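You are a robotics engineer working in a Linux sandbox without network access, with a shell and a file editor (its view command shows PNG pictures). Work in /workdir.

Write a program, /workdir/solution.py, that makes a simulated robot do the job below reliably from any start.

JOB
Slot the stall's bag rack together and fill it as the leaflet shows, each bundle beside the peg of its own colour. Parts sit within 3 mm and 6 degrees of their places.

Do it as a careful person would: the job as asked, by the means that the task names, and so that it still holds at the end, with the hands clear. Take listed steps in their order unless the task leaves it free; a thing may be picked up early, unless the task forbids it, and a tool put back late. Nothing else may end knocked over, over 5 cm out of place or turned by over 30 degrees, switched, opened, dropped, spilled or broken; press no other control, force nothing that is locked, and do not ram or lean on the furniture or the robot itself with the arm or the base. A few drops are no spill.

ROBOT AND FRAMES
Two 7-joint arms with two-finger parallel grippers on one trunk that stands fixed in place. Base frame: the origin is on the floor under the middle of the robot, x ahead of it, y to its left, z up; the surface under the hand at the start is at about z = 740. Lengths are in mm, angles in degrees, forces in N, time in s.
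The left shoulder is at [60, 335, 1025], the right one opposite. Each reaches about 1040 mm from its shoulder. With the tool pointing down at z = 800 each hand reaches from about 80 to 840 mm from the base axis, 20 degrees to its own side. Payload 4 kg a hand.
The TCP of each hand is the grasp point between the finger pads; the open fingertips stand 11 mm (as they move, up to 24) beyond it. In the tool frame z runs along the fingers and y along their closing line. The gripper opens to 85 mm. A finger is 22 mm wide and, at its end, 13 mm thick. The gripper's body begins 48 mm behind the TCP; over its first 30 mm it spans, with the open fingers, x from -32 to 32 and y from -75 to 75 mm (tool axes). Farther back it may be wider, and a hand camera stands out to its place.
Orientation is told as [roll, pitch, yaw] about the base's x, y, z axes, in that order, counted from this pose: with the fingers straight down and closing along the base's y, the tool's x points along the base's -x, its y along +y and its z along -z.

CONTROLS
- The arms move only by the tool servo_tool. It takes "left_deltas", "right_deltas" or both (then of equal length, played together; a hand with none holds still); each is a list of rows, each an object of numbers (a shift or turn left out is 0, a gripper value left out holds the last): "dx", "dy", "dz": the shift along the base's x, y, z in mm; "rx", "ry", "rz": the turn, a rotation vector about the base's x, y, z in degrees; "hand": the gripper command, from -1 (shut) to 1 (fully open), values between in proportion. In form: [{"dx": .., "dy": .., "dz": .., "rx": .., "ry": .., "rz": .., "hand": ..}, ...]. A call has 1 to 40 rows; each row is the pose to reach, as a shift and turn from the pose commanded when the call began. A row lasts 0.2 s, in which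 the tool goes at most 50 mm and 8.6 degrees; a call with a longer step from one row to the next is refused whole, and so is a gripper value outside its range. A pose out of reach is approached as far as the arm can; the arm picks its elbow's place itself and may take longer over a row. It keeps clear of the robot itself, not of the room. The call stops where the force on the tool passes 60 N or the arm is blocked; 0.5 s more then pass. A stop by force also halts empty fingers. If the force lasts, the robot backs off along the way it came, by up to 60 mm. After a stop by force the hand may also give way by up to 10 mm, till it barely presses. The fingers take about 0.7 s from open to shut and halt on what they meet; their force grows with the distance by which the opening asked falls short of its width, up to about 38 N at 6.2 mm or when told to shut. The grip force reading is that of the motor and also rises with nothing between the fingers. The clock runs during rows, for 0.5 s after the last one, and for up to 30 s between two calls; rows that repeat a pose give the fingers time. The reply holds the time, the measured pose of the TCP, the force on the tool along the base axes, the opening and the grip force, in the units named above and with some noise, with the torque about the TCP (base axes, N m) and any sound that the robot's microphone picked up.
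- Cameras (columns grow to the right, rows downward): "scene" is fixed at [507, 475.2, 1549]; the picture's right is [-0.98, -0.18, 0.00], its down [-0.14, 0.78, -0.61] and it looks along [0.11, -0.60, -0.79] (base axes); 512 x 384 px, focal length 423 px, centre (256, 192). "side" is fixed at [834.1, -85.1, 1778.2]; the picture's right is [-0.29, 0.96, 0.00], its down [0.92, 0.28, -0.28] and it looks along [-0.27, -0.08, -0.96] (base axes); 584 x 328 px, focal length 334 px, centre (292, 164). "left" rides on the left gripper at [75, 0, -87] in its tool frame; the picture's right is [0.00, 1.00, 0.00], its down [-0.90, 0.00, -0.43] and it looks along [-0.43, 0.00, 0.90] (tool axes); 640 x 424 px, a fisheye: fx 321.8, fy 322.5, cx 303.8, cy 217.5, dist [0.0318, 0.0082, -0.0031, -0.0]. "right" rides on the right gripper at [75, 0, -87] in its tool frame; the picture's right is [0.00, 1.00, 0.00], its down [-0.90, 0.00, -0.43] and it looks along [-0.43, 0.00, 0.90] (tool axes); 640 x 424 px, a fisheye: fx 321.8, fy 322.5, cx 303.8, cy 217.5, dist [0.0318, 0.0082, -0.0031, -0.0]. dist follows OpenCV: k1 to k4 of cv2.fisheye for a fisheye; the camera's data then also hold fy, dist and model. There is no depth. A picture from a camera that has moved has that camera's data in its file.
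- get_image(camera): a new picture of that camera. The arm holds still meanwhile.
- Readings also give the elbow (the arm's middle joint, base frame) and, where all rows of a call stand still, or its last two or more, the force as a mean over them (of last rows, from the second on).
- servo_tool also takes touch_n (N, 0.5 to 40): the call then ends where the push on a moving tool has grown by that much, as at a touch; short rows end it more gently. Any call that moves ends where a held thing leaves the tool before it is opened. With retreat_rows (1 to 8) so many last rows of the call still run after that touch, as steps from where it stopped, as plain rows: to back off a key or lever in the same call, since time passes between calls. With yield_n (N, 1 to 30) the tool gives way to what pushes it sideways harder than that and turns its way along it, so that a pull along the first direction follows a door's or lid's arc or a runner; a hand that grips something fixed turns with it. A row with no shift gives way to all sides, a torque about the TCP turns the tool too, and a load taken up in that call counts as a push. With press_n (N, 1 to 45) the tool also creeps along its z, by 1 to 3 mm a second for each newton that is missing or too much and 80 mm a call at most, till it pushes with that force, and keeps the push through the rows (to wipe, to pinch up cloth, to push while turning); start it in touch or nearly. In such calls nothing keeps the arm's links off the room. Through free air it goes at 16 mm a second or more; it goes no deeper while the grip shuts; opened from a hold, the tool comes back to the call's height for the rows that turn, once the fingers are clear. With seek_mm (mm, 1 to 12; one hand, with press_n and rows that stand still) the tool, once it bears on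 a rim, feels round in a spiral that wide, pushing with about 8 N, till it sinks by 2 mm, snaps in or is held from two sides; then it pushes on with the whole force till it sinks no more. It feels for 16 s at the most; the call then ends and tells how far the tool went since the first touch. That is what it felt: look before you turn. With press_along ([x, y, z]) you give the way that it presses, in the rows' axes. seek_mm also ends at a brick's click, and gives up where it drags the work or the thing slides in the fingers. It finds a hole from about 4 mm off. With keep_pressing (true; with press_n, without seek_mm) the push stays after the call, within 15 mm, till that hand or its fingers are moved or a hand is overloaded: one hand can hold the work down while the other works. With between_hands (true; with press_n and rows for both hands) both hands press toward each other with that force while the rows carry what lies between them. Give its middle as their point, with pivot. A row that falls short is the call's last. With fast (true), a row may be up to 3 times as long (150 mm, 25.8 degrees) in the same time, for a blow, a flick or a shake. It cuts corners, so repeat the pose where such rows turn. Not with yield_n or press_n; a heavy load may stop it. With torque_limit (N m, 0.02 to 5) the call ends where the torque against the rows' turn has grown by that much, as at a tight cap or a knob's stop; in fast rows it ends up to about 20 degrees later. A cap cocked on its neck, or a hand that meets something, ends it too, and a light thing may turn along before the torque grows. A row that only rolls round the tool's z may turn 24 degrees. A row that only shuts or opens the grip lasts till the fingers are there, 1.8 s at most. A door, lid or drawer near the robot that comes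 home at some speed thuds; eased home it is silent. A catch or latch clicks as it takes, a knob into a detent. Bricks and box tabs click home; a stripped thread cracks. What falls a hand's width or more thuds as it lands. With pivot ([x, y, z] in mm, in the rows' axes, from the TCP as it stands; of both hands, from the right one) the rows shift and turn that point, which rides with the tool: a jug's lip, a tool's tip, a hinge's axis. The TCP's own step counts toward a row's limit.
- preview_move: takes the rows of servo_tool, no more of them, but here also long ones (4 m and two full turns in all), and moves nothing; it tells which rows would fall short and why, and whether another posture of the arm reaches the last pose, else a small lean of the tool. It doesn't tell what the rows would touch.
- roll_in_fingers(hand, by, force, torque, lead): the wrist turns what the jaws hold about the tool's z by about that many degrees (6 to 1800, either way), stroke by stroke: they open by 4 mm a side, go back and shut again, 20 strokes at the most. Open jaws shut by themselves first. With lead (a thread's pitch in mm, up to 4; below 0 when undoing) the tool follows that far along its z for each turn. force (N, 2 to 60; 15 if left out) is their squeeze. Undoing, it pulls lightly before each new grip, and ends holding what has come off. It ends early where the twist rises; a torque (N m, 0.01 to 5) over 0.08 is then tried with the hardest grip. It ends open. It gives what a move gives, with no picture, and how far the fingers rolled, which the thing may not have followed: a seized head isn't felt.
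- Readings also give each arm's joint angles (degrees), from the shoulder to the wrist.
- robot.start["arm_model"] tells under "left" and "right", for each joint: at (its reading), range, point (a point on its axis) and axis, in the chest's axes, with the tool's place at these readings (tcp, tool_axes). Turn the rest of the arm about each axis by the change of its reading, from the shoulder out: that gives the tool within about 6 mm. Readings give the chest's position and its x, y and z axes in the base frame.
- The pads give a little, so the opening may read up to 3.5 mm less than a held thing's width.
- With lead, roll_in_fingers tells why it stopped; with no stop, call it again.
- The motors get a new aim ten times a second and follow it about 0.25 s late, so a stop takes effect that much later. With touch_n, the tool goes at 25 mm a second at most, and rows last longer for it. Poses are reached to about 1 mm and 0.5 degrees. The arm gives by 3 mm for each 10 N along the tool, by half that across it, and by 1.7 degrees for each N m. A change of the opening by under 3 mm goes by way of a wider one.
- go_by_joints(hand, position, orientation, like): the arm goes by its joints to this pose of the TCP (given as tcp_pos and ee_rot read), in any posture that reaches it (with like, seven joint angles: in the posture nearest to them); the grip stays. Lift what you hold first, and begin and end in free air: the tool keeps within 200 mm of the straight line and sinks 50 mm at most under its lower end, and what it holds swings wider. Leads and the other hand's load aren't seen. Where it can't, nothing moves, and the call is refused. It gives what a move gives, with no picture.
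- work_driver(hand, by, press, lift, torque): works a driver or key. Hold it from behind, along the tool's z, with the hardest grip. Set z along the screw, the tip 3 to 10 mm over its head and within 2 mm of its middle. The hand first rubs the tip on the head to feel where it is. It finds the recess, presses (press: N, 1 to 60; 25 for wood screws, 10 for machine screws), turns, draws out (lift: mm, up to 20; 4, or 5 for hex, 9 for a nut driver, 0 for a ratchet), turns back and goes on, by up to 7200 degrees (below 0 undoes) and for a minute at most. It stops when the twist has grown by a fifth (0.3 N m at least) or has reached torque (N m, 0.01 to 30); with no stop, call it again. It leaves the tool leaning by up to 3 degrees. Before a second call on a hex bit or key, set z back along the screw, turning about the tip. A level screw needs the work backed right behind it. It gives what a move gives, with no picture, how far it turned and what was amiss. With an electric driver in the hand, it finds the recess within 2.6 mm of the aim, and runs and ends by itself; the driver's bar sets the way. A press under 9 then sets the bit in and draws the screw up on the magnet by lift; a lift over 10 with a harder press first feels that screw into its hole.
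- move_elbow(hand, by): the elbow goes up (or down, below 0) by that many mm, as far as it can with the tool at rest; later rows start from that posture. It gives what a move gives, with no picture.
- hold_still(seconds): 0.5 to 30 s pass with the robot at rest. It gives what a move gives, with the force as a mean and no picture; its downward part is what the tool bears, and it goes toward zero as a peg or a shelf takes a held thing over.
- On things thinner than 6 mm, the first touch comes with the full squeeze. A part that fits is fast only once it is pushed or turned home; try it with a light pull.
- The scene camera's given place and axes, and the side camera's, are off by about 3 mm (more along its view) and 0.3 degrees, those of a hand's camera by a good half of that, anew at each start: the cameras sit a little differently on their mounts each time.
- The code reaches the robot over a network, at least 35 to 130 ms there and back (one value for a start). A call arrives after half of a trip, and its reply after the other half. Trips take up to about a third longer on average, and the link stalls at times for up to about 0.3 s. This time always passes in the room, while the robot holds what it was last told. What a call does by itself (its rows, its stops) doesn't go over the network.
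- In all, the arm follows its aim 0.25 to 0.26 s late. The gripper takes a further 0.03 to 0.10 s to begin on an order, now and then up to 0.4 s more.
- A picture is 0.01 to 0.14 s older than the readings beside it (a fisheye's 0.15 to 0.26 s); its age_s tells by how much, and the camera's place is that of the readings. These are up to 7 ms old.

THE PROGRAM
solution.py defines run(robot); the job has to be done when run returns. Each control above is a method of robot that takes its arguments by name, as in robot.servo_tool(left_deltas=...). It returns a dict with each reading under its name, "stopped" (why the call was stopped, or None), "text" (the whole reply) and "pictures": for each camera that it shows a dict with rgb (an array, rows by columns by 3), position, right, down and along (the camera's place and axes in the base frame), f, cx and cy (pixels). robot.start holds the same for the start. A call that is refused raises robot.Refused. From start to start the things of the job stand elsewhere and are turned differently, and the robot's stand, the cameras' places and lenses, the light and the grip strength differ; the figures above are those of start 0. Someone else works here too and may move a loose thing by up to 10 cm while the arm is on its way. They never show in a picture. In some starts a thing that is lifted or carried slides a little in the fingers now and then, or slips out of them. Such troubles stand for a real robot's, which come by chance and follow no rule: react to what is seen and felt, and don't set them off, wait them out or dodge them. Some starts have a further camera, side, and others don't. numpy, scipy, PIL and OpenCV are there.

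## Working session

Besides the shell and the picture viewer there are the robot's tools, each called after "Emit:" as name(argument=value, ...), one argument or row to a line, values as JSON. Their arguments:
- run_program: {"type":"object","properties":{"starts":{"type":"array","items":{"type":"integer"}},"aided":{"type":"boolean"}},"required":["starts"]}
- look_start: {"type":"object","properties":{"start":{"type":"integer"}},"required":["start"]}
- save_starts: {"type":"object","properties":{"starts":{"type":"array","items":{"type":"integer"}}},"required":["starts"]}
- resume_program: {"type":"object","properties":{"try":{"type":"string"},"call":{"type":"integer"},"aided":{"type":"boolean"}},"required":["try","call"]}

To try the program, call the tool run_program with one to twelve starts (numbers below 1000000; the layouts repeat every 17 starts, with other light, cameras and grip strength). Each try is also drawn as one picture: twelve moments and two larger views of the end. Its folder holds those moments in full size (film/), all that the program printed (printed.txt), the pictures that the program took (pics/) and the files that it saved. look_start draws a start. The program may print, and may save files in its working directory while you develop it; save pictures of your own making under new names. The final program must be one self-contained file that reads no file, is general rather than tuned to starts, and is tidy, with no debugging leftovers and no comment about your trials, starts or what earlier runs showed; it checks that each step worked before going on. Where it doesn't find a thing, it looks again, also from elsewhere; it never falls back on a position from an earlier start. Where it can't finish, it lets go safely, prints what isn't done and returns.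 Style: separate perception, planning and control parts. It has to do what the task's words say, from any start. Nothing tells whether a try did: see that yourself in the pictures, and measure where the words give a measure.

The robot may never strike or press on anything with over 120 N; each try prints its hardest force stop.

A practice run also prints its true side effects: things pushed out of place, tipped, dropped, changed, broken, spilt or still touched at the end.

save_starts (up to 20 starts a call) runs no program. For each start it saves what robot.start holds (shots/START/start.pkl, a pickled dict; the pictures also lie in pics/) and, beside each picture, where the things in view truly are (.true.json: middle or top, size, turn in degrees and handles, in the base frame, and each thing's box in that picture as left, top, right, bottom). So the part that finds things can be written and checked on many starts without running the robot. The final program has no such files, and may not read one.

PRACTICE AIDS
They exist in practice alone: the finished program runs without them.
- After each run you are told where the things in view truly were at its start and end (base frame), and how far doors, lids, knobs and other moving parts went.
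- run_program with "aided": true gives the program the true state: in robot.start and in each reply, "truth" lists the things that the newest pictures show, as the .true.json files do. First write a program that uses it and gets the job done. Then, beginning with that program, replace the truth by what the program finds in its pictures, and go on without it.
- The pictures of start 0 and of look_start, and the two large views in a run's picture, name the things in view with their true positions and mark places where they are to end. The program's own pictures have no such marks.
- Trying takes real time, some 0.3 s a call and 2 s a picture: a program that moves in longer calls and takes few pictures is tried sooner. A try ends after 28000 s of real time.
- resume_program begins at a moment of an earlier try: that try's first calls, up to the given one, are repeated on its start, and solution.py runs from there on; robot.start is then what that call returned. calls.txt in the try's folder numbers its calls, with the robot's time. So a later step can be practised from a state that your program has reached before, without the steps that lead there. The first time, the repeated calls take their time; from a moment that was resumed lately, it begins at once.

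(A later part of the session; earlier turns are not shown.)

Emit:
run_program(
  starts=[136,140,143,146,150,151,152],
  aided=true,
)

```text
start 136: the program ran to its end; ended at 1309 s after 590 calls; force stops 0; side effects: none; picture: runs/024_start136/film.png
truly, at the start (base frame, mm): rack base middle [581.0, -138.0, 751.0], turned -90.0 degrees; cross wall middle [460.0, 125.0, 778.0], turned -90.0 degrees; cross wall middle [500.0, 125.0, 778.0], turned -90.0 degrees; cross wall middle [540.0, 125.0, 778.0], turned -90.0 degrees; cross wall middle [580.0, 125.0, 778.0], turned -90.0 degrees; cross wall middle [620.0, 125.0, 778.0], turned -90.0 degrees; slotted side middle [660.0, 125.0, 780.0], turned -90.0 degrees; slotted side middle [700.0, 125.0, 780.0], turned -90.0 degrees; stall sign middle [742.0, 125.0, 781.0], turned -90.0 degrees; sign post middle [671.0, -320.0, 816.0], turned -90.0 degrees; sign post middle [723.0, -320.0, 816.0], turned -90.0 degrees; orange bag bundle middle [604.0, -501.0, 791.0], turned -93.0 degrees; orange marker peg middle [515.0, -320.0, 763.0], turned -90.0 degrees; purple bag bundle middle [460.0, -493.0, 791.0], turned -70.0 degrees; purple marker peg middle [619.0, -320.0, 763.0], turned -90.0 degrees; green bag bundle middle [764.0, -421.0, 791.0], turned -26.0 degrees
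truly, at the end (base frame, mm): rack base middle [581.0, -138.0, 751.0], turned -90.0 degrees; cross wall middle [473.0, -123.0, 794.0], turned -90.0 degrees; cross wall middle [520.0, -123.0, 794.0], turned -90.0 degrees; cross wall middle [664.0, -122.0, 794.0], turned 90.0 degrees; cross wall middle [616.0, -122.0, 794.0], turned 90.0 degrees; cross wall middle [568.0, -123.0, 794.0], turned 90.0 degrees; slotted side middle [568.0, -211.0, 782.0], turned 0.0 degrees; slotted side middle [568.0, -34.0, 782.0], turned -180.0 degrees; stall sign middle [700.0, -122.0, 885.0], turned -90.0 degrees; sign post middle [700.0, -183.0, 818.0], turned -90.0 degrees; sign post middle [700.0, -63.0, 818.0], turned -90.0 degrees; orange bag bundle middle [498.0, -124.0, 813.0], turned -90.0 degrees; orange marker peg middle [496.0, -245.0, 765.0], turned 62.0 degrees; purple bag bundle middle [545.0, -122.0, 813.0], turned 90.0 degrees; purple marker peg middle [544.0, -245.0, 765.0], turned -45.0 degrees; green bag bundle middle [593.0, -124.0, 813.0], turned 90.0 degrees
Setback: the sign is not where it was
FOUND sign (array([743., 125., 779.]), array([0.01, 0.05, 1.  ]), 'stand', False, 17)
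LOST orange bundle width 0.0 at [ 577. -416. 1000.]
Setback: the orange bundle slipped out
FOUND orange bundle (array([ 594., -475.,  791.]), array([0., 0., 1.]), 'table', False, 0)
Done: the rack is built and filled.
real 1686 cpu 349 calls 591

start 140: the program ran to its end; ended at 2395 s after 1152 calls; force stops 0; side effects: none; picture: runs/024_start140/film.png
truly, at the start (base frame, mm): rack base middle [589.0, 13.0, 751.0], turned -90.0 degrees; cross wall middle [460.0, 275.0, 778.0], turned -90.0 degrees; cross wall middle [500.0, 275.0, 778.0], turned -90.0 degrees; cross wall middle [540.0, 275.0, 778.0], turned -90.0 degrees; cross wall middle [580.0, 275.0, 778.0], turned -90.0 degrees; cross wall middle [620.0, 275.0, 778.0], turned -90.0 degrees; slotted side middle [660.0, 275.0, 780.0], turned -90.0 degrees; slotted side middle [700.0, 275.0, 780.0], turned -90.0 degrees; stall sign middle [742.0, 275.0, 781.0], turned -90.0 degrees; sign post middle [671.0, -170.0, 816.0], turned -90.0 degrees; sign post middle [723.0, -170.0, 816.0], turned -90.0 degrees; orange bag bundle middle [641.0, -307.0, 791.0], turned -119.0 degrees; orange marker peg middle [515.0, -170.0, 763.0], turned -90.0 degrees; purple bag bundle middle [445.0, -311.0, 791.0], turned -92.0 degrees; purple marker peg middle [623.0, -269.0, 749.0], turned -5.0 degrees; green bag bundle middle [871.0, -288.0, 791.0], turned -96.0 degrees
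truly, at the end (base frame, mm): rack base middle [589.0, 13.0, 751.0], turned -90.0 degrees; cross wall middle [672.0, 29.0, 794.0], turned -90.0 degrees; cross wall middle [481.0, 28.0, 794.0], turned 90.0 degrees; cross wall middle [528.0, 28.0, 794.0], turned -90.0 degrees; cross wall middle [577.0, 29.0, 794.0], turned -90.0 degrees; cross wall middle [625.0, 29.0, 794.0], turned -90.0 degrees; slotted side middle [576.0, -60.0, 782.0], turned -180.0 degrees; slotted side middle [577.0, 117.0, 782.0], turned -180.0 degrees; stall sign middle [708.0, 28.0, 885.0], turned -90.0 degrees; sign post middle [708.0, -32.0, 818.0], turned -90.0 degrees; sign post middle [708.0, 88.0, 818.0], turned -90.0 degrees; orange bag bundle middle [530.0, 470.0, 791.0], turned 0.0 degrees; orange marker peg middle [504.0, -93.0, 765.0], turned 180.0 degrees; purple bag bundle middle [553.0, 29.0, 813.0], turned 90.0 degrees; purple marker peg middle [553.0, -94.0, 765.0], turned 7.0 degrees; green bag bundle middle [599.0, 27.0, 813.0], turned -91.0 degrees
Setback: the orange bundle does not go in
Setback: the green bundle is not where it was
Not done; not in the rack: orange bundle.
CRASH   ~~~~~~~~~~~^^^^^^^^^^^^^^^^^^^^^^^^^^^^^^^^^^^^^^^^^^^^^^^^^^^^^^^^^^
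  File "solution.py", line 2485, in travel
    arrived = hand.follow(legs, opening)
  File "solution.py", line 2398, in follow
    return all(self.servo(piece, opening, **options) for piece in parts)
  File "solution.py", line 2398, in <genexpr>
    return all(self.servo(piece, opening, **options) for piece in parts)
               ~~~~~~~~~~^^^^^^^^^^^^^^^^^^^^^^^^^^^
  File "solution.py", line 2362, in servo
    self.readings = self.other.readings = self.robot.servo_tool(**{f'{self.side}_deltas': rows}, **options)
                                          ~~~~~~~~~~~~~~~~~~~~~^^^^^^^^^^^^^^^^^^^^^^^^^^^^^^^^^^^^^^^^^^^^
  File "solution.py", line 2951, in call
    if len(s.log) > CAP[0]: CAP[0] += 40; raise RuntimeError('STOP')
                                          ^^^^^^^^^^^^^^^^^^^^^^^^^^
RuntimeError: STOP

real 3069 cpu 670 calls 1153

start 143: the program ran to its end; ended at 1334 s after 610 calls; force stops 0; side effects: none; picture: runs/024_start143/film.png
truly, at the start (base frame, mm): rack base middle [528.0, -44.0, 751.0], turned -94.0 degrees; cross wall middle [360.0, 225.0, 778.0], turned -90.0 degrees; cross wall middle [400.0, 225.0, 778.0], turned -90.0 degrees; cross wall middle [440.0, 225.0, 778.0], turned -90.0 degrees; cross wall middle [480.0, 225.0, 778.0], turned -90.0 degrees; cross wall middle [520.0, 225.0, 778.0], turned -90.0 degrees; slotted side middle [560.0, 225.0, 780.0], turned -90.0 degrees; slotted side middle [600.0, 225.0, 780.0], turned -90.0 degrees; stall sign middle [642.0, 225.0, 781.0], turned -90.0 degrees; sign post middle [571.0, -220.0, 816.0], turned -90.0 degrees; sign post middle [623.0, -220.0, 816.0], turned -90.0 degrees; orange bag bundle middle [545.0, -396.0, 791.0], turned -77.0 degrees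; orange marker peg middle [415.0, -220.0, 763.0], turned -90.0 degrees; purple bag bundle middle [397.0, -395.0, 791.0], turned -90.0 degrees; purple marker peg middle [504.0, -267.0, 749.0], turned -169.0 degrees; green bag bundle middle [677.0, -345.0, 791.0], turned 78.0 degrees
truly, at the end (base frame, mm): rack base middle [528.0, -46.0, 751.0], turned -95.0 degrees; cross wall middle [421.0, -22.0, 794.0], turned 85.0 degrees; cross wall middle [468.0, -25.0, 794.0], turned 85.0 degrees; cross wall middle [564.0, -34.0, 794.0], turned 85.0 degrees; cross wall middle [517.0, -30.0, 794.0], turned 85.0 degrees; cross wall middle [612.0, -38.0, 794.0], turned 85.0 degrees; slotted side middle [509.0, -118.0, 782.0], turned 175.0 degrees; slotted side middle [524.0, 58.0, 782.0], turned 175.0 degrees; stall sign middle [647.0, -42.0, 885.0], turned -95.0 degrees; sign post middle [642.0, -101.0, 818.0], turned -95.0 degrees; sign post middle [653.0, 18.0, 818.0], turned 85.0 degrees; orange bag bundle middle [445.0, -23.0, 813.0], turned 85.0 degrees; orange marker peg middle [434.0, -145.0, 765.0], turned 175.0 degrees; purple bag bundle middle [492.0, -27.0, 813.0], turned 85.0 degrees; purple marker peg middle [481.0, -149.0, 765.0], turned -175.0 degrees; green bag bundle middle [541.0, -33.0, 813.0], turned -95.0 degrees
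Done: the rack is built and filled.
real 1893 cpu 369 calls 611

start 146: the program ran to its end; ended at 1723 s after 770 calls; force stops 0; side effects: none; picture: runs/024_start146/film.png
truly, at the start (base frame, mm): rack base middle [537.0, 14.0, 751.0], turned -91.0 degrees; cross wall middle [410.0, 275.0, 778.0], turned -90.0 degrees; cross wall middle [450.0, 275.0, 778.0], turned -90.0 degrees; cross wall middle [490.0, 275.0, 778.0], turned -90.0 degrees; cross wall middle [530.0, 275.0, 778.0], turned -90.0 degrees; cross wall middle [570.0, 275.0, 778.0], turned -90.0 degrees; slotted side middle [610.0, 275.0, 780.0], turned -90.0 degrees; slotted side middle [650.0, 275.0, 780.0], turned -90.0 degrees; stall sign middle [692.0, 275.0, 781.0], turned -90.0 degrees; sign post middle [621.0, -170.0, 816.0], turned -90.0 degrees; sign post middle [673.0, -170.0, 816.0], turned -90.0 degrees; orange bag bundle middle [571.0, -347.0, 791.0], turned -76.0 degrees; orange marker peg middle [465.0, -170.0, 763.0], turned -90.0 degrees; purple bag bundle middle [422.0, -334.0, 791.0], turned 104.0 degrees; purple marker peg middle [550.0, -130.0, 749.0], turned -177.0 degrees; green bag bundle middle [700.0, -333.0, 791.0], turned -58.0 degrees
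truly, at the end (base frame, mm): rack base middle [537.0, 14.0, 751.0], turned -91.0 degrees; cross wall middle [476.0, 29.0, 794.0], turned 89.0 degrees; cross wall middle [428.0, 30.0, 794.0], turned -91.0 degrees; cross wall middle [524.0, 29.0, 794.0], turned -91.0 degrees; cross wall middle [572.0, 28.0, 794.0], turned 89.0 degrees; cross wall middle [620.0, 28.0, 794.0], turned 89.0 degrees; slotted side middle [525.0, 117.0, 782.0], turned 179.0 degrees; slotted side middle [523.0, -59.0, 782.0], turned 179.0 degrees; stall sign middle [656.0, 27.0, 885.0], turned -91.0 degrees; sign post middle [655.0, -33.0, 818.0], turned -91.0 degrees; sign post middle [656.0, 88.0, 818.0], turned -91.0 degrees; orange bag bundle middle [452.0, 30.0, 813.0], turned 89.0 degrees; orange marker peg middle [451.0, -92.0, 765.0], turned 180.0 degrees; purple bag bundle middle [501.0, 29.0, 813.0], turned -91.0 degrees; purple marker peg middle [499.0, -93.0, 765.0], turned 24.0 degrees; green bag bundle middle [548.0, 30.0, 813.0], turned 89.0 degrees
Setback: the red peg has moved
Setback: the red peg has shifted too far in the fingers
Setback: the red peg had to be laid down
Setback: the red peg has moved
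Setback: the purple peg had to be laid down
Setback: the red peg has moved
Done: the rack is built and filled.
real 2374 cpu 532 calls 771

start 150: the program ran to its end; ended at 2927 s after 1152 calls; force stops 0; side effects: none; picture: runs/024_start150/film.png
truly, at the start (base frame, mm): rack base middle [481.0, -38.0, 751.0], turned -90.0 degrees; cross wall middle [360.0, 225.0, 778.0], turned -90.0 degrees; cross wall middle [400.0, 225.0, 778.0], turned -90.0 degrees; cross wall middle [440.0, 225.0, 778.0], turned -90.0 degrees; cross wall middle [480.0, 225.0, 778.0], turned -90.0 degrees; cross wall middle [520.0, 224.0, 778.0], turned -91.0 degrees; slotted side middle [560.0, 225.0, 780.0], turned -90.0 degrees; slotted side middle [600.0, 225.0, 780.0], turned -90.0 degrees; stall sign middle [642.0, 225.0, 781.0], turned -90.0 degrees; sign post middle [571.0, -220.0, 816.0], turned -90.0 degrees; sign post middle [623.0, -220.0, 816.0], turned -90.0 degrees; orange bag bundle middle [519.0, -414.0, 791.0], turned 90.0 degrees; orange marker peg middle [423.0, -185.0, 757.0], turned -19.0 degrees; purple bag bundle middle [390.0, -403.0, 791.0], turned -95.0 degrees; purple marker peg middle [517.0, -183.0, 749.0], turned -1.0 degrees; green bag bundle middle [735.0, -316.0, 791.0], turned 102.0 degrees
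truly, at the end (base frame, mm): rack base middle [479.0, -38.0, 751.0], turned -90.0 degrees; cross wall middle [514.0, -24.0, 794.0], turned 90.0 degrees; cross wall middle [562.0, -24.0, 794.0], turned 90.0 degrees; cross wall middle [466.0, -24.0, 794.0], turned 89.0 degrees; cross wall middle [418.0, -23.0, 794.0], turned 89.0 degrees; cross wall middle [370.0, -23.0, 794.0], turned -90.0 degrees; slotted side middle [465.0, -112.0, 782.0], turned 0.0 degrees; slotted side middle [467.0, 65.0, 782.0], turned 0.0 degrees; stall sign middle [639.0, 224.0, 781.0], turned -90.0 degrees; sign post middle [599.0, -16.0, 799.0], turned 174.0 degrees; sign post middle [598.0, -89.0, 819.0], turned -90.0 degrees; orange bag bundle middle [519.0, -414.0, 791.0], turned 90.0 degrees; orange marker peg middle [394.0, -145.0, 765.0], turned 139.0 degrees; purple bag bundle middle [390.0, -403.0, 791.0], turned -95.0 degrees; purple marker peg middle [441.0, -145.0, 765.0], turned 107.0 degrees; green bag bundle middle [601.0, -350.0, 791.0], turned -90.0 degrees
LOST purple peg width 0.0 at [ 640. -441.  932.]
Setback: the purple peg slipped out
LOST side width 0.0 at [ 446. -104.  915.]
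Setback: the side slipped out
FOUND side (array([480., -50., 795.]), array([-0.,  0.,  1.]), 'table', True, 0)
Setback: the post does not go in
Setback: the post does not go in
Setback: the sign does not go in
Setback: the sign does not go in
Setback: the sign does not go in
Setback: the sign does not go in
FOUND post (array([600., -16., 798.]), array([ 0.15, -0.87,  0.46]), 'table', True, 70)
Not done; not in the rack: post, sign, red bundle, green bundle, purple bundle, orange bundle.
CRASH n.py", line 2859, in step
    return self.make(move)
           ~~~~~~~~~^^^^^^
  File "solution.py", line 2836, in make
    self.pick(hand, move)
    ~~~~~~~~~^^^^^^^^^^^^
  File "solution.py", line 2646, in pick
    hand.shut()
    ~~~~~~~~~^^
  File "solution.py", line 2423, in shut
    self.open(0.0)
    ~~~~~~~~~^^^^^
  File "solution.py", line 2420, in open
    self.servo([self.pose] * 2, width)
    ~~~~~~~~~~^^^^^^^^^^^^^^^^^^^^^^^^
  File "solution.py", line 2362, in servo
    self.readings = self.other.readings = self.robot.servo_tool(**{f'{self.side}_deltas': rows}, **options)
                                          ~~~~~~~~~~~~~~~~~~~~~^^^^^^^^^^^^^^^^^^^^^^^^^^^^^^^^^^^^^^^^^^^^
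  File "solution.py", line 2951, in call
    if len(s.log) > CAP[0]: CAP[0] += 40; raise RuntimeError('STOP')
                                          ^^^^^^^^^^^^^^^^^^^^^^^^^^
RuntimeError: STOP

real 3799 cpu 729 calls 1153

start 151: the program ran to its end; ended at 1183 s after 525 calls; force stops 0; side effects: none; picture: runs/024_start151/film.png
truly, at the start (base frame, mm): rack base middle [638.0, 8.0, 751.0], turned -90.0 degrees; cross wall middle [510.0, 275.0, 778.0], turned -90.0 degrees; cross wall middle [550.0, 275.0, 778.0], turned -90.0 degrees; cross wall middle [588.0, 270.0, 778.0], turned -90.0 degrees; cross wall middle [630.0, 275.0, 778.0], turned -90.0 degrees; cross wall middle [670.0, 275.0, 778.0], turned -90.0 degrees; slotted side middle [710.0, 275.0, 780.0], turned -90.0 degrees; slotted side middle [750.0, 275.0, 780.0], turned -90.0 degrees; stall sign middle [792.0, 275.0, 781.0], turned -90.0 degrees; sign post middle [721.0, -170.0, 816.0], turned -90.0 degrees; sign post middle [773.0, -170.0, 816.0], turned -90.0 degrees; orange bag bundle middle [686.0, -316.0, 791.0], turned -107.0 degrees; orange marker peg middle [565.0, -170.0, 763.0], turned -90.0 degrees; purple bag bundle middle [508.0, -322.0, 791.0], turned 77.0 degrees; purple marker peg middle [669.0, -170.0, 763.0], turned -90.0 degrees; green bag bundle middle [829.0, -316.0, 791.0], turned 76.0 degrees
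truly, at the end (base frame, mm): rack base middle [638.0, 8.0, 751.0], turned -90.0 degrees; cross wall middle [721.0, 24.0, 794.0], turned 90.0 degrees; cross wall middle [529.0, 23.0, 794.0], turned 90.0 degrees; cross wall middle [577.0, 24.0, 794.0], turned -90.0 degrees; cross wall middle [673.0, 24.0, 794.0], turned 90.0 degrees; cross wall middle [625.0, 24.0, 794.0], turned 90.0 degrees; slotted side middle [625.0, -65.0, 782.0], turned -180.0 degrees; slotted side middle [625.0, 112.0, 782.0], turned -180.0 degrees; stall sign middle [757.0, 24.0, 885.0], turned -90.0 degrees; sign post middle [757.0, -37.0, 818.0], turned -90.0 degrees; sign post middle [757.0, 83.0, 818.0], turned -90.0 degrees; orange bag bundle middle [553.0, 23.0, 813.0], turned 90.0 degrees; orange marker peg middle [552.0, -99.0, 765.0], turned 30.0 degrees; purple bag bundle middle [601.0, 24.0, 813.0], turned -90.0 degrees; purple marker peg middle [601.0, -98.0, 765.0], turned 45.0 degrees; green bag bundle middle [648.0, 22.0, 813.0], turned 90.0 degrees
Done: the rack is built and filled.
real 1464 cpu 239 calls 526

start 152: the program ran to its end; ended at 1593 s after 726 calls; force stops 0; side effects: none; picture: runs/024_start152/film.png
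truly, at the start (base frame, mm): rack base middle [431.0, -38.0, 751.0], turned -90.0 degrees; cross wall middle [310.0, 225.0, 778.0], turned -90.0 degrees; cross wall middle [350.0, 225.0, 778.0], turned -90.0 degrees; cross wall middle [390.0, 225.0, 778.0], turned -90.0 degrees; cross wall middle [430.0, 225.0, 778.0], turned -90.0 degrees; cross wall middle [470.0, 225.0, 778.0], turned -90.0 degrees; slotted side middle [510.0, 225.0, 780.0], turned -90.0 degrees; slotted side middle [550.0, 225.0, 780.0], turned -90.0 degrees; stall sign middle [592.0, 225.0, 781.0], turned -90.0 degrees; sign post middle [521.0, -220.0, 816.0], turned -90.0 degrees; sign post middle [573.0, -220.0, 816.0], turned -90.0 degrees; orange bag bundle middle [479.0, -355.0, 791.0], turned -90.0 degrees; orange marker peg middle [362.0, -180.0, 749.0], turned -4.0 degrees; purple bag bundle middle [325.0, -407.0, 791.0], turned -104.0 degrees; purple marker peg middle [462.0, -256.0, 752.0], turned -163.0 degrees; green bag bundle middle [680.0, -344.0, 791.0], turned -79.0 degrees
truly, at the end (base frame, mm): rack base middle [430.0, -40.0, 751.0], turned -90.0 degrees; cross wall middle [322.0, -25.0, 794.0], turned 90.0 degrees; cross wall middle [370.0, -24.0, 794.0], turned -90.0 degrees; cross wall middle [418.0, -25.0, 794.0], turned -90.0 degrees; cross wall middle [514.0, -25.0, 794.0], turned -90.0 degrees; cross wall middle [466.0, -25.0, 794.0], turned -90.0 degrees; slotted side middle [417.0, -113.0, 782.0], turned 0.0 degrees; slotted side middle [418.0, 64.0, 782.0], turned 0.0 degrees; stall sign middle [549.0, -26.0, 885.0], turned 90.0 degrees; sign post middle [549.0, -86.0, 818.0], turned 90.0 degrees; sign post middle [549.0, 34.0, 818.0], turned -90.0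 degrees; orange bag bundle middle [346.0, -26.0, 813.0], turned 90.0 degrees; orange marker peg middle [346.0, -147.0, 765.0], turned -101.0 degrees; purple bag bundle middle [391.0, -24.0, 813.0], turned 89.0 degrees; purple marker peg middle [393.0, -147.0, 765.0], turned 13.0 degrees; green bag bundle middle [441.0, -24.0, 813.0], turned 90.0 degrees
Setback: the purple peg has moved
Setback: the orange peg had to be laid down
OFF purple bundle [-2.7 -1.7  0.5 -0.   0.  -0.4]
Setback: the purple bundle does not sit right
OFF purple bundle [-2.  -2.7  0.   0.  -0.  -0.6]
Done: the rack is built and filled.
real 2207 cpu 402 calls 727
```

```bash
cd /workdir; ls; wc -l src/*.py; cd dev; cat d.sh; ls
```

```text
dev
pics
runs
shots
solution.py
src
start0
tt.py
v
    18 src/00_head.py
   155 src/10_geom.py
   201 src/20_shapes.py
   218 src/30_vision.py
   320 src/35_find.py
   169 src/37_fallen.py
   161 src/40_scene.py
   245 src/45_observe.py
   107 src/50_reach.py
   686 src/55_plan.py
   143 src/60_control.py
   477 src/70_job.py
  2900 total
#!/bin/bash
# d.sh run from to  : compact debug lines
sed -e 's/array(//g; s/\])/]/g; s/  */ /g; s/\[ /[/g; s/ \]/]/g; s/\. /.0 /g; s/ ,/,/g; s/-0\.0/0/g; s/\b0\.0/0/g; s/the commanded pose.*//' /workdir/runs/$1*/dbg.txt | awk -F'[][]' -v a=${2:-0} -v b=${3:-99999} '$2>=a && $2<=b' | cut -c1-${W:-170}
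_e.py
acc.py
acc2.py
arm_model0.txt
b1.py
b2.py
b3.py
b4.py
b5.py
ba.py
ba2.py
ba3.py
bst.py
build.py
c1.py
c10.py
c11.py
c12.py
c2.py
c3.py
c4.py
c5.py
c6.py
c7.py
c8.py
c9.py
cb.py
cb2.py
cb3.py
cx.py
d.sh
d1.py
d2.py
dbg.py
drop.py
e1.py
e2.py
e3.py
e4.py
e5.py
e6.py
e7.py
e8.py
ed.py
f1.py
f2.py
f3.py
f4.py
fake.py
fall0.pkl
fall1.pkl
fall10.pkl
fall11.pkl
fall12.pkl
fall13.pkl
fall15.pkl
fall16.pkl
fall2.pkl
fall3.pkl
fall4.pkl
fall5.pkl
fall6.pkl
fall7.pkl
fall8.pkl
fall9.pkl
fl.py
g1.py
g2.py
g3.py
g4.py
g5.py
g6.py
g7.py
gp.py
inj.py
jb.py
k1.py
k10.py
k11.py
k12.py
k13.py
k2.py
k3.py
k4.py
k5.py
k6.py
k7.py
k8.py
k9.py
keep
lay0.pkl
lay1.pkl
lay10.pkl
lay11.pkl
lay12.pkl
lay13.pkl
lay14.pkl
lay15.pkl
lay16.pkl
lay2.pkl
lay3.pkl
lay4.pkl
lay5.pkl
lay6.pkl
lay7.pkl
lay8.pkl
lay9.pkl
lib0.py
mkev.py
mkset.py
moved.py
n.py
nr.py
nr2.py
nr3.py
nr4.py
o1.py
o2.py
o3.py
o4.py
o5.py
o6.py
p1.py
pg.py
plan1.py
plan2.py
plan3.py
plan4.py
pv.py
q0.py
q1.py
q2.py
q3.py
q4.py
q5.py
r1.py
r2.py
r3.py
r4.py
r5.py
r6.py
res.py
resw.py
rp.py
run_survey.py
s2.py
s3.py
sc.py
slides.py
sm1.py
sol.py
sol_010.py
src_bak1
src_bak2
src_bak3
src_bak4
src_bak5
src_bak6
src_bak7
src_bak8
src_bak9
sv.py
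t1.py
t2.py
t3.py
t4.py
t9.py
v1.py
vw.py
w1.py
w2.py
w3.py
w4.py
w5.py
wrap.py
x1.py
x2.py
x3.py
```

```bash
cd /workdir; cat src/70_job.py
```

```text
# ======================================================================================================
# The job
# ======================================================================================================

class Job:
    HOVERS = (50.0, 16.0)             # how far above its first possible contact a held part is looked at
    LEFT_STOPS = ((-80, 250, 90), (100, 250, 90), (60, 230, 180), (0, 300, 270))
    RIGHT_STOPS = ((0, -60, 90), (-130, -350, 90), (0, -350, 90), (130, -350, 90), (120, -300, 180), (100, -230, 270),
                   (-80, -230, 270))
    LAST_STOPS = ((-30, -130, 270), (30, -60, 180), (-30, 40, 90))
    MOST_STEPS, MOST_TROUBLES = 80, 7

    def __init__(self, robot):
        self.robot = robot
        self.hands = self.left, self.right = Hand(robot, 'left'), Hand(robot, 'right')
        self.left.other, self.right.other = self.right, self.left
        self.scene = Scene()
        self.observer = Observer(self.scene)
        self.planner = Planner(self.scene, [self.left.arm, self.right.arm])
        self.surveys = 0
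        self.stale = False            # whether the table is to be looked over as soon as the hands are empty

    def hand_of(self, arm):
        return self.left if arm is self.left.arm else self.right

    # ---- getting about

    def way(self, hand, goal, opening=None):
        """The legs of a clear way to a pose, direct or round by the hand's own side; None if there is none."""
        arm, other = hand.arm, hand.other
        room = hand.body(opening), self.scene.obstacles(), other.boxes() + other.load().at(other.pose)
        goal = arm.pulled_in(goal)
        if legs := route(arm, hand.pose, goal, *room, hand.spin):
            return legs
        back = route(arm, arm.parked(), goal, *room, None)
        out = back and route(arm, hand.pose, arm.parked(), *room, hand.spin)
        return out and out + back

    def park(self, hand):
        """Send a hand aside; it goes by its joints if it finds no plain way, or if it is empty and its shoulder wound up."""
        legs = self.way(hand, hand.arm.parked())
        if not (legs and hand.follow(legs)) or (hand.wound_up and not hand.part):
            hand.rise(max(TABLE + 290 - hand.pose[2, 3], 0))
            hand.swing_to(hand.arm.parked())

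    def travel(self, hand, goal, opening=None):
        """Take a hand to a pose by a clear way, sending the other hand aside if need be."""
        if hand.wound_up and not hand.part:
            self.park(hand)
        other, legs = hand.other, self.way(hand, goal, opening)
        crossing = hand.arm.sign * (goal[1, 3] - other.pose[1, 3]) < 0
        if legs is None or crossing and not other.part:
            self.park(other)
            legs = self.way(hand, goal, opening)
        if legs is None and not self.way(hand, hand.arm.parked()):
            self.park(hand)
            legs = self.way(hand, goal, opening)
        if legs is None:
            raise Setback(f'no clear way for the {hand.side} hand')
        arrived = hand.follow(legs, opening)
        self.check_grip(hand)
        if not arrived:
            raise Setback(f'the {hand.side} hand fell short')

    def check_grip(self, hand):
        if hand.part and not hand.holds(hand.span):
            part, hand.part = hand.part, None
            self.scene.lose(part, hand.pose @ hand.grip)
            print('LOST', part, 'width', hand.width, 'at', place_of(hand.pose).round())  # DBG
            raise Lost(f'the {part} slipped out')

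    # ---- looking

    def fixed_shots(self, pictures):
        arms = self.left.boxes() + self.right.boxes()
        return [Shot(picture, arms) for name, picture in pictures.items() if name not in ('left', 'right')]

    def tour(self, hand, centre, stops):
        """Pictures from above, at stops given as x and y from a centre, and yaw; a blocked stop is left out."""
        shots = []
        for x, y, yaw in stops:
            goal = level(centre[0] + x, centre[1] + y, TABLE + 250 + 130 * bool(hand.part), yaw) @ DOWN
            while hand.arm.margin(goal) < 10 and goal[0, 3] > 400:
                goal = shift(-10) @ goal
            with contextlib.suppress(Setback):
                self.travel(hand, goal, None if hand.part else 85.0)
                shots.append(hand.look())
        return shots

    def first_look(self):
        """Locate the hands' cameras on their mounts; returns the pictures of the start."""
        pictures = self.robot.start['pictures']
        for hand in self.hands:
            mount = camera_mount(pictures[hand.side], hand.pose)
            hand.mount = hand.mount if mount is None else mount
        shots = [hand.shot_of(pictures[hand.side]) for hand in self.hands] + self.fixed_shots(pictures)
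        self.observer.find_rack(shots)
        return shots

    def survey(self, others):
        """Look over the whole table, each time from slightly other places, and find anew all that is not seated."""
        scene, observer = self.scene, self.observer
        for hand in self.hands:
            if hand.pose[2, 3] < TABLE + 220:
                hand.rise(TABLE + 240 - hand.pose[2, 3])
        centre = place_of(scene.middle()) + apply(turn(Z, 137 * self.surveys), 30 * X) * bool(self.surveys)
        shots = self.tour(self.left, centre, self.LEFT_STOPS) + self.tour(self.right, centre, self.RIGHT_STOPS)
        self.surveys, self.stale = self.surveys + 1, False
        if not observer.find_rack(shots):
            raise Lost('the base is not to be seen')
        observer.recheck(shots)
        observer.find_missing(shots)
        print('missing', [str(part) for part in scene.parts if not part.place], list(scene.frames))  # DBG
        for part in scene.parts:
            if not part.place and not part.held:
                self.search(part, shots)
        scene.table = table_map([*shots, *others], scene.boxes())

    def inspect(self):
        """Look over the finished rack; tells whether all that can work loose still sits as it should."""
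        hand = self.left if self.scene.frames['rack'][1, 0] > 0 else self.right          # the one on the pegs' side
        stops = np.multiply(self.LAST_STOPS, (1, -hand.arm.sign, -hand.arm.sign))
        shots = self.observer.tie(self.tour(hand, place_of(self.scene.middle()), stops))
        for part in self.scene.parts:
            if part.shape in (SIDE, WALL) or self.observer.check_place(part, part.seat, shots, 0.6):
                continue
            if not self.observer.confirm(part, shots):
                self.scene.lose(part)
                raise Lost(f'the {part} is no longer in its place')
        return not self.scene.due()

    def search(self, part, shots):
        """Look from all round for a part that the survey has not found standing."""
        observer = self.observer
        shots = observer.tie(shots)
        guess = observer.locate_fallen(part, shots)
        for pose in (guess and guess.pose, part.last):
            if pose is not None and not part.place:
                closer = observer.tie(self.circle(place_of(pose)))
                observer.find_fallen(part, shots, closer)
        print('FOUND', part, part.place and (place_of(self.scene.pose(part.place)).round(), self.scene.pose(part.place)[2, :3].round(2), part.place.frame, part.place.awry, round(part.place.depth)))  # DBG

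    def circle(self, spot):
        """Pictures of a place on the table from all round."""
        shots = []
        hands = [hand for hand in self.hands if not hand.part]
        for eyes in np.split(eyes_round(np.r_[spot[:2], TABLE + 50], 330, (30,)), 6):
            for hand, pose in self.planner.lookouts([(hand, hand.arm, hand.pose) for hand in hands], eyes, spot)[:4]:
                try:
                    self.travel(hand, pose, 85.0)
                except Setback:
                    continue
                shots.append(hand.look())
                break
        return shots

    def watch(self, hand):
        """Bring the other hand to where it sees the part that this one holds; tells whether there is such a place."""
        watcher = hand.other
        if watcher.wound_up:
            self.park(watcher)
        posts = self.planner.watchposts(watcher.arm, watcher.pose, hand.part, hand.pose @ hand.grip, hand.pose, hand.boxes())
        for post in posts[:6]:
            if distance(post, watcher.pose) < 0.01 and watcher.width > 80:
                return True
            if legs := self.way(watcher, post, 85.0):
                return watcher.follow(legs, 85.0)
        return False

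    def look_at(self, hand, target, watched):
        """Pictures of a place from the working hand and the watching one, tied to the place's fixture."""
        shots = [hand.look()] + ([hand.other.look()] if watched else [])
        if target.frame == 'table':
            return shots
        tied = self.observer.register(target.frame, shots, hand.load().at(hand.pose).grown(1.0))
        if not tied:
            raise Lost(f'the {target.frame} is not where it was')
        return tied

    # ---- one move

    def reach_for(self, hand, move, way_out):
        """Bring the open fingers round a part, looking at it on the way; returns the part's pose as gripped."""
        scene, part = self.scene, move.part
        planned = scene.pose(part.place)
        tool = scene.frames[part.place.frame] @ move.pick.local @ move.grasp
        height = max(45.0, TABLE + BUNDLE.size[2] + 40 - tool[2, 3]) if move.target else APPROACH
        self.travel(hand, shift(*height * way_out) @ tool, move.pick.opening)
        for above in (35.0, 0.0) if height > 75 else (0.0,):
            if not self.observer.confirm(part, [hand.look()]):
                scene.lose(part)
                raise Lost(f'the {part} is not where it was')
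            goal = scene.pose(part.place) @ inv(planned) @ tool
            if distance(goal, tool) > 6 or length(untwist(inv(tool) @ goal)[3:]) > 12:
                raise Setback(f'the {part} has moved')
            hand.glide(shift(*(place_of(hand.pose - goal) @ way_out - 3) * way_out) @ goal)
            stop = shift(*above * way_out) @ goal
            if move.target:
                clear = hand.feel(stop, 5.0) or distance(hand.pose, stop) < 4.5
            else:
                clear = self.sound(hand, stop, finger_reach(move.width) - finger_reach(move.pick.opening))
            if not clear:
                self.planner.blocked.append(goal)
                hand.feel(shift(*40 * way_out) @ hand.pose, 15.0)
                raise Lost(f'the fingers met something on their way to the {part}')
        return goal @ inv(move.grasp)

    def sound(self, hand, goal, growth):
        """Go to a pose where the fingertips, which grow longer as they shut, will just clear what the part lies on."""
        if hand.feel(goal @ shift(z=-6), 4.0):
            hand.advance(growth + 9, 3.0, 2.0)
        print('   sounded', untwist(inv(goal) @ hand.pose).round(1), round(growth, 1))  # DBG
        hand.advance(-growth - 0.5)
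        return distance(hand.pose, goal) < 4

    def pick(self, hand, move):
        """Grip a part and lift it clear."""
        part = move.part
        way_out = Z if move.target else -(self.scene.frames[part.place.frame] @ move.pick.local @ move.grasp)[:3, 2]
        gripped, depth = self.reach_for(hand, move, way_out), part.place.depth
        hand.shut()
        print('   width', hand.width)  # DBG
        fits = hand.holds(move.width, 3.0 if move.target or part.shape is PEG else 10.0)
        if fits or part.shape is PEG and hand.width > 5:
            hand.take(part, move.grasp, move.width if fits else 2 * PEG.STEM_RADIUS, gripped)
            free = hand.rise(depth + 10, 20.0) or (not move.target and hand.advance(-30.0, 20.0))
            if free and not move.target:
                hand.rise(90.0)
            self.check_grip(hand)
            if free:
                return None if fits else self.lay_down(hand)
            hand.part = None
            self.scene.lose(part, gripped)
        hand.open(move.pick.opening)
        hand.feel(shift(*50 * way_out) @ hand.pose, 15.0)
        raise Lost(f'the {part} could not be lifted')

    def examine(self, hand):
        """See how a part is held that was not gripped in the usual way, or that may have shifted since."""
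        watched = self.watch(hand)
        if not watched:
            x, y, z = place_of(self.scene.middle()) + 330 * Z - place_of(hand.pose)
            self.travel(hand, shift(min(x, 0), y + 60 * hand.arm.sign, z) @ hand.pose)
            watched = self.watch(hand)
        shots = [hand.look()] + ([hand.other.look()] if watched else [])
        hand.grip = self.observer.examine(hand.part, hand.pose, hand.grip, shots)

    def take_over(self, hand, move):
        """Take a part from the other hand in mid-air."""
        giver, part = hand.other, move.part
        turned = inv(giver.grip) @ inv(move.offer) @ move.pick.local
        ready = move.pick.local @ move.grasp @ shift(z=-MEETING_APPROACH)
        self.travel(giver, move.offer)
        self.travel(hand, ready, move.pick.opening)
        self.travel(giver, move.offer)
        if distance(hand.pose, ready) > 15:
            raise Setback('the hands found no way to meet')
        grip = self.observer.in_hand(part, giver.pose, giver.grip, [giver.look(), hand.look()])
        giver.grip = giver.grip if grip is None else grip
        gripped = giver.pose @ giver.grip @ turned
        goal = gripped @ move.grasp
        if hand.glide(goal @ shift(z=-50)) and hand.feel(goal, 4.0):
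            hand.shut()
        print('   taken', hand.width, untwist(inv(goal) @ hand.pose).round(1), hand.reading('wrist_force'))  # DBG
        if not hand.holds(move.width, 3.0):
            hand.open(move.pick.opening)
            hand.glide(goal @ shift(z=-MEETING_APPROACH))
            self.check_grip(giver)
            raise Setback(f'the {part} could not be handed over')
        giver.open(giver.width + 14)
        giver.part = None
        hand.take(part, move.grasp, move.width, gripped)
        giver.advance(-APPROACH)
        giver.glide(giver.pose @ shift(z=APPROACH - MEETING_APPROACH))
        self.check_grip(hand)

    def sight(self, hand, target, option, watched):
        """Measure the held part and its place; returns the tool's pose with the part in it, and whether it was seen."""
        shots = self.look_at(hand, target, watched)
        grip = self.observer.in_hand(hand.part, hand.pose, hand.grip, shots)
        hand.grip = hand.grip if grip is None else grip
        return self.scene.frames[target.frame] @ option.local @ inv(hand.grip), grip is not None

    def align(self, hand, target, option, height, watched, within=4.0):
        """Bring the held part to a height over its place, by sight; returns the tool's pose with the part in it."""
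        goal = self.scene.frames[target.frame] @ option.local @ inv(hand.grip)
        for _ in range(3):
            hand.feel(shift(z=height) @ goal, 8.0)
            self.check_grip(hand)
            before, (goal, _) = goal, self.sight(hand, target, option, watched)
            if not self.planner.leaves_room(hand.part, shift(z=option.drop) @ goal, hand.span):
                raise Setback(f'the {hand.part} has shifted too far in the fingers')
            change = untwist(inv(before) @ goal)
            print('   change', change.round(1))  # DBG
            if length(change[:3]) < within and length(change[3:]) < 1.5:
                break
        return goal

    def lower(self, hand, goal, target, option):
        """Lower the held part to a tool pose, feeling for the way in where it bears early; tells whether it got there."""
        def short():
            return hand.pose[2, 3] - goal[2, 3]

        hand.feel(shift(z=min(max(target.depth, option.drop) + 6, short())) @ goal, 6.0)
        if option.drop:
            return hand.feel(shift(z=option.drop) @ goal, 5.0, 3.0)
        hand.feel(shift(z=-12) @ goal, *(3.0, 1.5) if hand.part.shape is BUNDLE else (5.0, 3.0))
        for _ in range(2):
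            self.check_grip(hand)
            before = short()
            print('   short', round(short(), 1), (place_of(hand.pose) - place_of(goal)).round(1))  # DBG
            if before < 2.5 or not target.depth:
                break
            hand.seek(3.0)
            print('   sought', round(short(), 1), (place_of(hand.pose) - place_of(goal)).round(1))  # DBG
            if short() > before - 2:
                break
        return short() < 6.5

    def put(self, hand, target, option):
        """Set the held part into a place, let go of it and check where it rests."""
        scene, part = self.scene, hand.part
        high, low = max(target.depth, option.drop) + np.array(self.HOVERS)
        self.travel(hand, shift(z=high) @ scene.frames[target.frame] @ option.local @ inv(hand.grip))
        watched = self.watch(hand)
        for attempt in range(4):
            if attempt != 1:
                self.align(hand, target, option, high, watched)
            goal = self.align(hand, target, option, low, watched)
            if part.shape is BUNDLE and target.depth:                  # its bay is too roomy to guide it
                goal = self.align(hand, target, option, option.drop or 5.0, watched, 1.0)
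            if self.lower(hand, goal, target, option):
                goal, seen = self.sight(hand, target, option, watched)
                error = untwist(inv(shift(z=option.drop) @ goal @ hand.grip) @ hand.pose @ hand.grip)
                print('   home', seen, error.round(1))  # DBG
                if not target.depth or (length(error[:2]) < 5 and abs(error[2]) < 6.5 and length(error[3:]) < 5):
                    break
            hand.rise(low - (hand.pose[2, 3] - goal[2, 3]), 25.0)
            self.check_grip(hand)
        else:
            self.stale = True
            raise Setback(f'the {part} does not go in')
        if part.shape is not BUNDLE:
            hand.feel(shift(z=-15) @ hand.pose, 9.0, 2.5)
        hand.open(option.opening)
        place = Place(target.frame, target.local if part.shape is BUNDLE else option.local, target.depth)
        hand.part, part.held, part.place = None, False, place
        hand.rise(45.0)
        if not self.observer.check_place(part, place, self.look_at(hand, target, watched)):
            scene.lose(part)
            raise Lost(f'the {part} is not where it was put')
        if part.place is not place and target.frame != 'table':
            raise Setback(f'the {part} does not sit right')

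    def lay_down(self, hand):
        """Lay a held part that can go nowhere else on the bare table, however it hangs."""
        part, goal = hand.part, self.planner.last_resort(hand.arm, hand.part, hand.grip, hand.width)
        self.travel(hand, shift(z=25) @ goal)
        hand.feel(shift(z=-15) @ goal, 4.0)
        hand.open(min(hand.width + 20, 85))
        hand.part = None
        self.scene.lose(part, hand.pose @ hand.grip)
        hand.rise(80.0)
        raise Lost(f'the {part} had to be laid down')

    def shove(self, hand, move):
        """Slide a fallen part along with the shut fingers."""
        scene, part = self.scene, move.part
        planned = scene.pose(part.place)
        self.travel(hand, planned @ move.grasp @ shift(z=-APPROACH), 0.0)
        self.observer.confirm(part, [hand.look()])
        start = shift(*place_of(scene.pose(part.place) - planned)) @ planned @ move.grasp
        hand.glide(start @ shift(z=3 - APPROACH))
        scene.lose(part)
        if self.sound(hand, start, 1.0) or move.drag:
            if move.drag:
                hand.glide(shift(z=-6) @ hand.pose)
                print('   pressing', hand.reading('wrist_force'))  # DBG
            hand.feel(shift(*move.slide) @ hand.pose, 8.0)
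            part.last = shift(*place_of(hand.pose - start)[:2]) @ part.last
            print('   shoved', place_of(hand.pose - start).round(), move.slide.round(), move.drag, hand.reading('wrist_force'))  # DBG
            hand.feel(shift(*-8 * unit(move.slide) * (not move.drag) + 8 * Z * move.drag) @ hand.pose, 8.0)
        hand.advance(-APPROACH)
        raise Lost(f'the {part} had to be slid along')

    def nudge(self, hand, move):
        """Push a bundle by its end to the middle of its bay."""
        part, seat, back = move.part, move.target, shift(*-move.slide)
        part.nudges += 1
        self.travel(hand, shift(z=45) @ back @ self.scene.pose(seat) @ move.grasp, 0.0)
        self.look_at(hand, seat, False)
        goal = self.scene.pose(seat) @ move.grasp
        if hand.feel(back @ goal, 4.0):
            hand.feel(goal, 6.0, 2.0)
            hand.feel(back @ goal, 6.0)
        hand.rise(70.0)
        hand.open(85.0)
        if not self.observer.check_place(part, seat, self.look_at(hand, seat, False)):
            self.scene.lose(part)
            raise Lost(f'the {part} is not where it was pushed')

    def make(self, move):
        hand = self.hand_of(move.arm)
        print('MOVE', move.part, hand.side, 'pick' * bool(move.pick), 'offer' * (move.offer is not None), move.target and (move.target.frame, place_of(move.target.local).round().tolist(), move.put and (float(move.put.drop), round(move.put.local[2, 1], 2))), 'pad', apply(move.grasp, 14 * Z).round(), move.grasp[:3, 2].round(1), round(move.cost), 't', self.left.readings['t'])  # DBG
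        try:
            if move.slide is not None:
                return self.nudge(hand, move) if move.target else self.shove(hand, move)
            if move.offer is not None:
                self.take_over(hand, move)
            elif move.pick:
                self.pick(hand, move)
            if move.target:
                self.put(hand, move.target, move.put)
        except Setback:
            self.planner.failed(move)
            raise

    # ---- the steps

    def step(self, troubles):
        """Make one move: on with a part that is held, or else the next that the leaflet asks for."""
        for hand in self.hands:
            if hand.part:
                move = None
                if len(troubles) < 4:
                    self.examine(hand)
                    self.check_grip(hand)
                    regrip = bool(troubles) and not isinstance(troubles[-1], Lost)
                    move = self.planner.onward(hand.part, hand.arm, inv(hand.grip), max(hand.span, hand.width), regrip)
                return self.make(move) if move else self.lay_down(hand)
        move = self.planner.next_move()
        if move is None:
            raise Lost(f'no way was found to bring the {self.scene.due()[0]} into the rack')
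        return self.make(move)

    def debug_hook(self):  # DBG
        pass  # DBG

    def work(self):
        """Go through the leaflet's steps, one move at a time; troubles are the setbacks since the last good move."""
        troubles = []
        for _ in range(self.MOST_STEPS):
            try:
                lost = bool(troubles) and isinstance(troubles[-1], Lost)
                if lost or not self.surveys or self.stale and not any(hand.part for hand in self.hands):
                    self.survey([] if self.surveys else self.first_look())
                    self.debug_hook()  # DBG
                if not self.scene.due() and self.inspect():
                    return
                self.step(troubles)
                troubles = []
            except (Setback, self.robot.Refused) as setback:
                troubles.append(setback)
                print('Setback:', setback)
                if len(troubles) > self.MOST_TROUBLES:
                    return

    def finish(self):
        """Let go of anything still held, take the hands clear, and tell how the job stands."""
        for hand in self.hands:
            with contextlib.suppress(Setback, self.robot.Refused):
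                if hand.part:
                    self.lay_down(hand)
            with contextlib.suppress(Setback, self.robot.Refused):
                self.park(hand)
        left = [str(part) for part in self.scene.parts if not part.seat]
        print(f'Not done; not in the rack: {", ".join(left)}.' if left else 'Done: the rack is built and filled.')


def run(robot):
    job = Job(robot)
    try:
        job.work()
    finally:
        job.finish()
```

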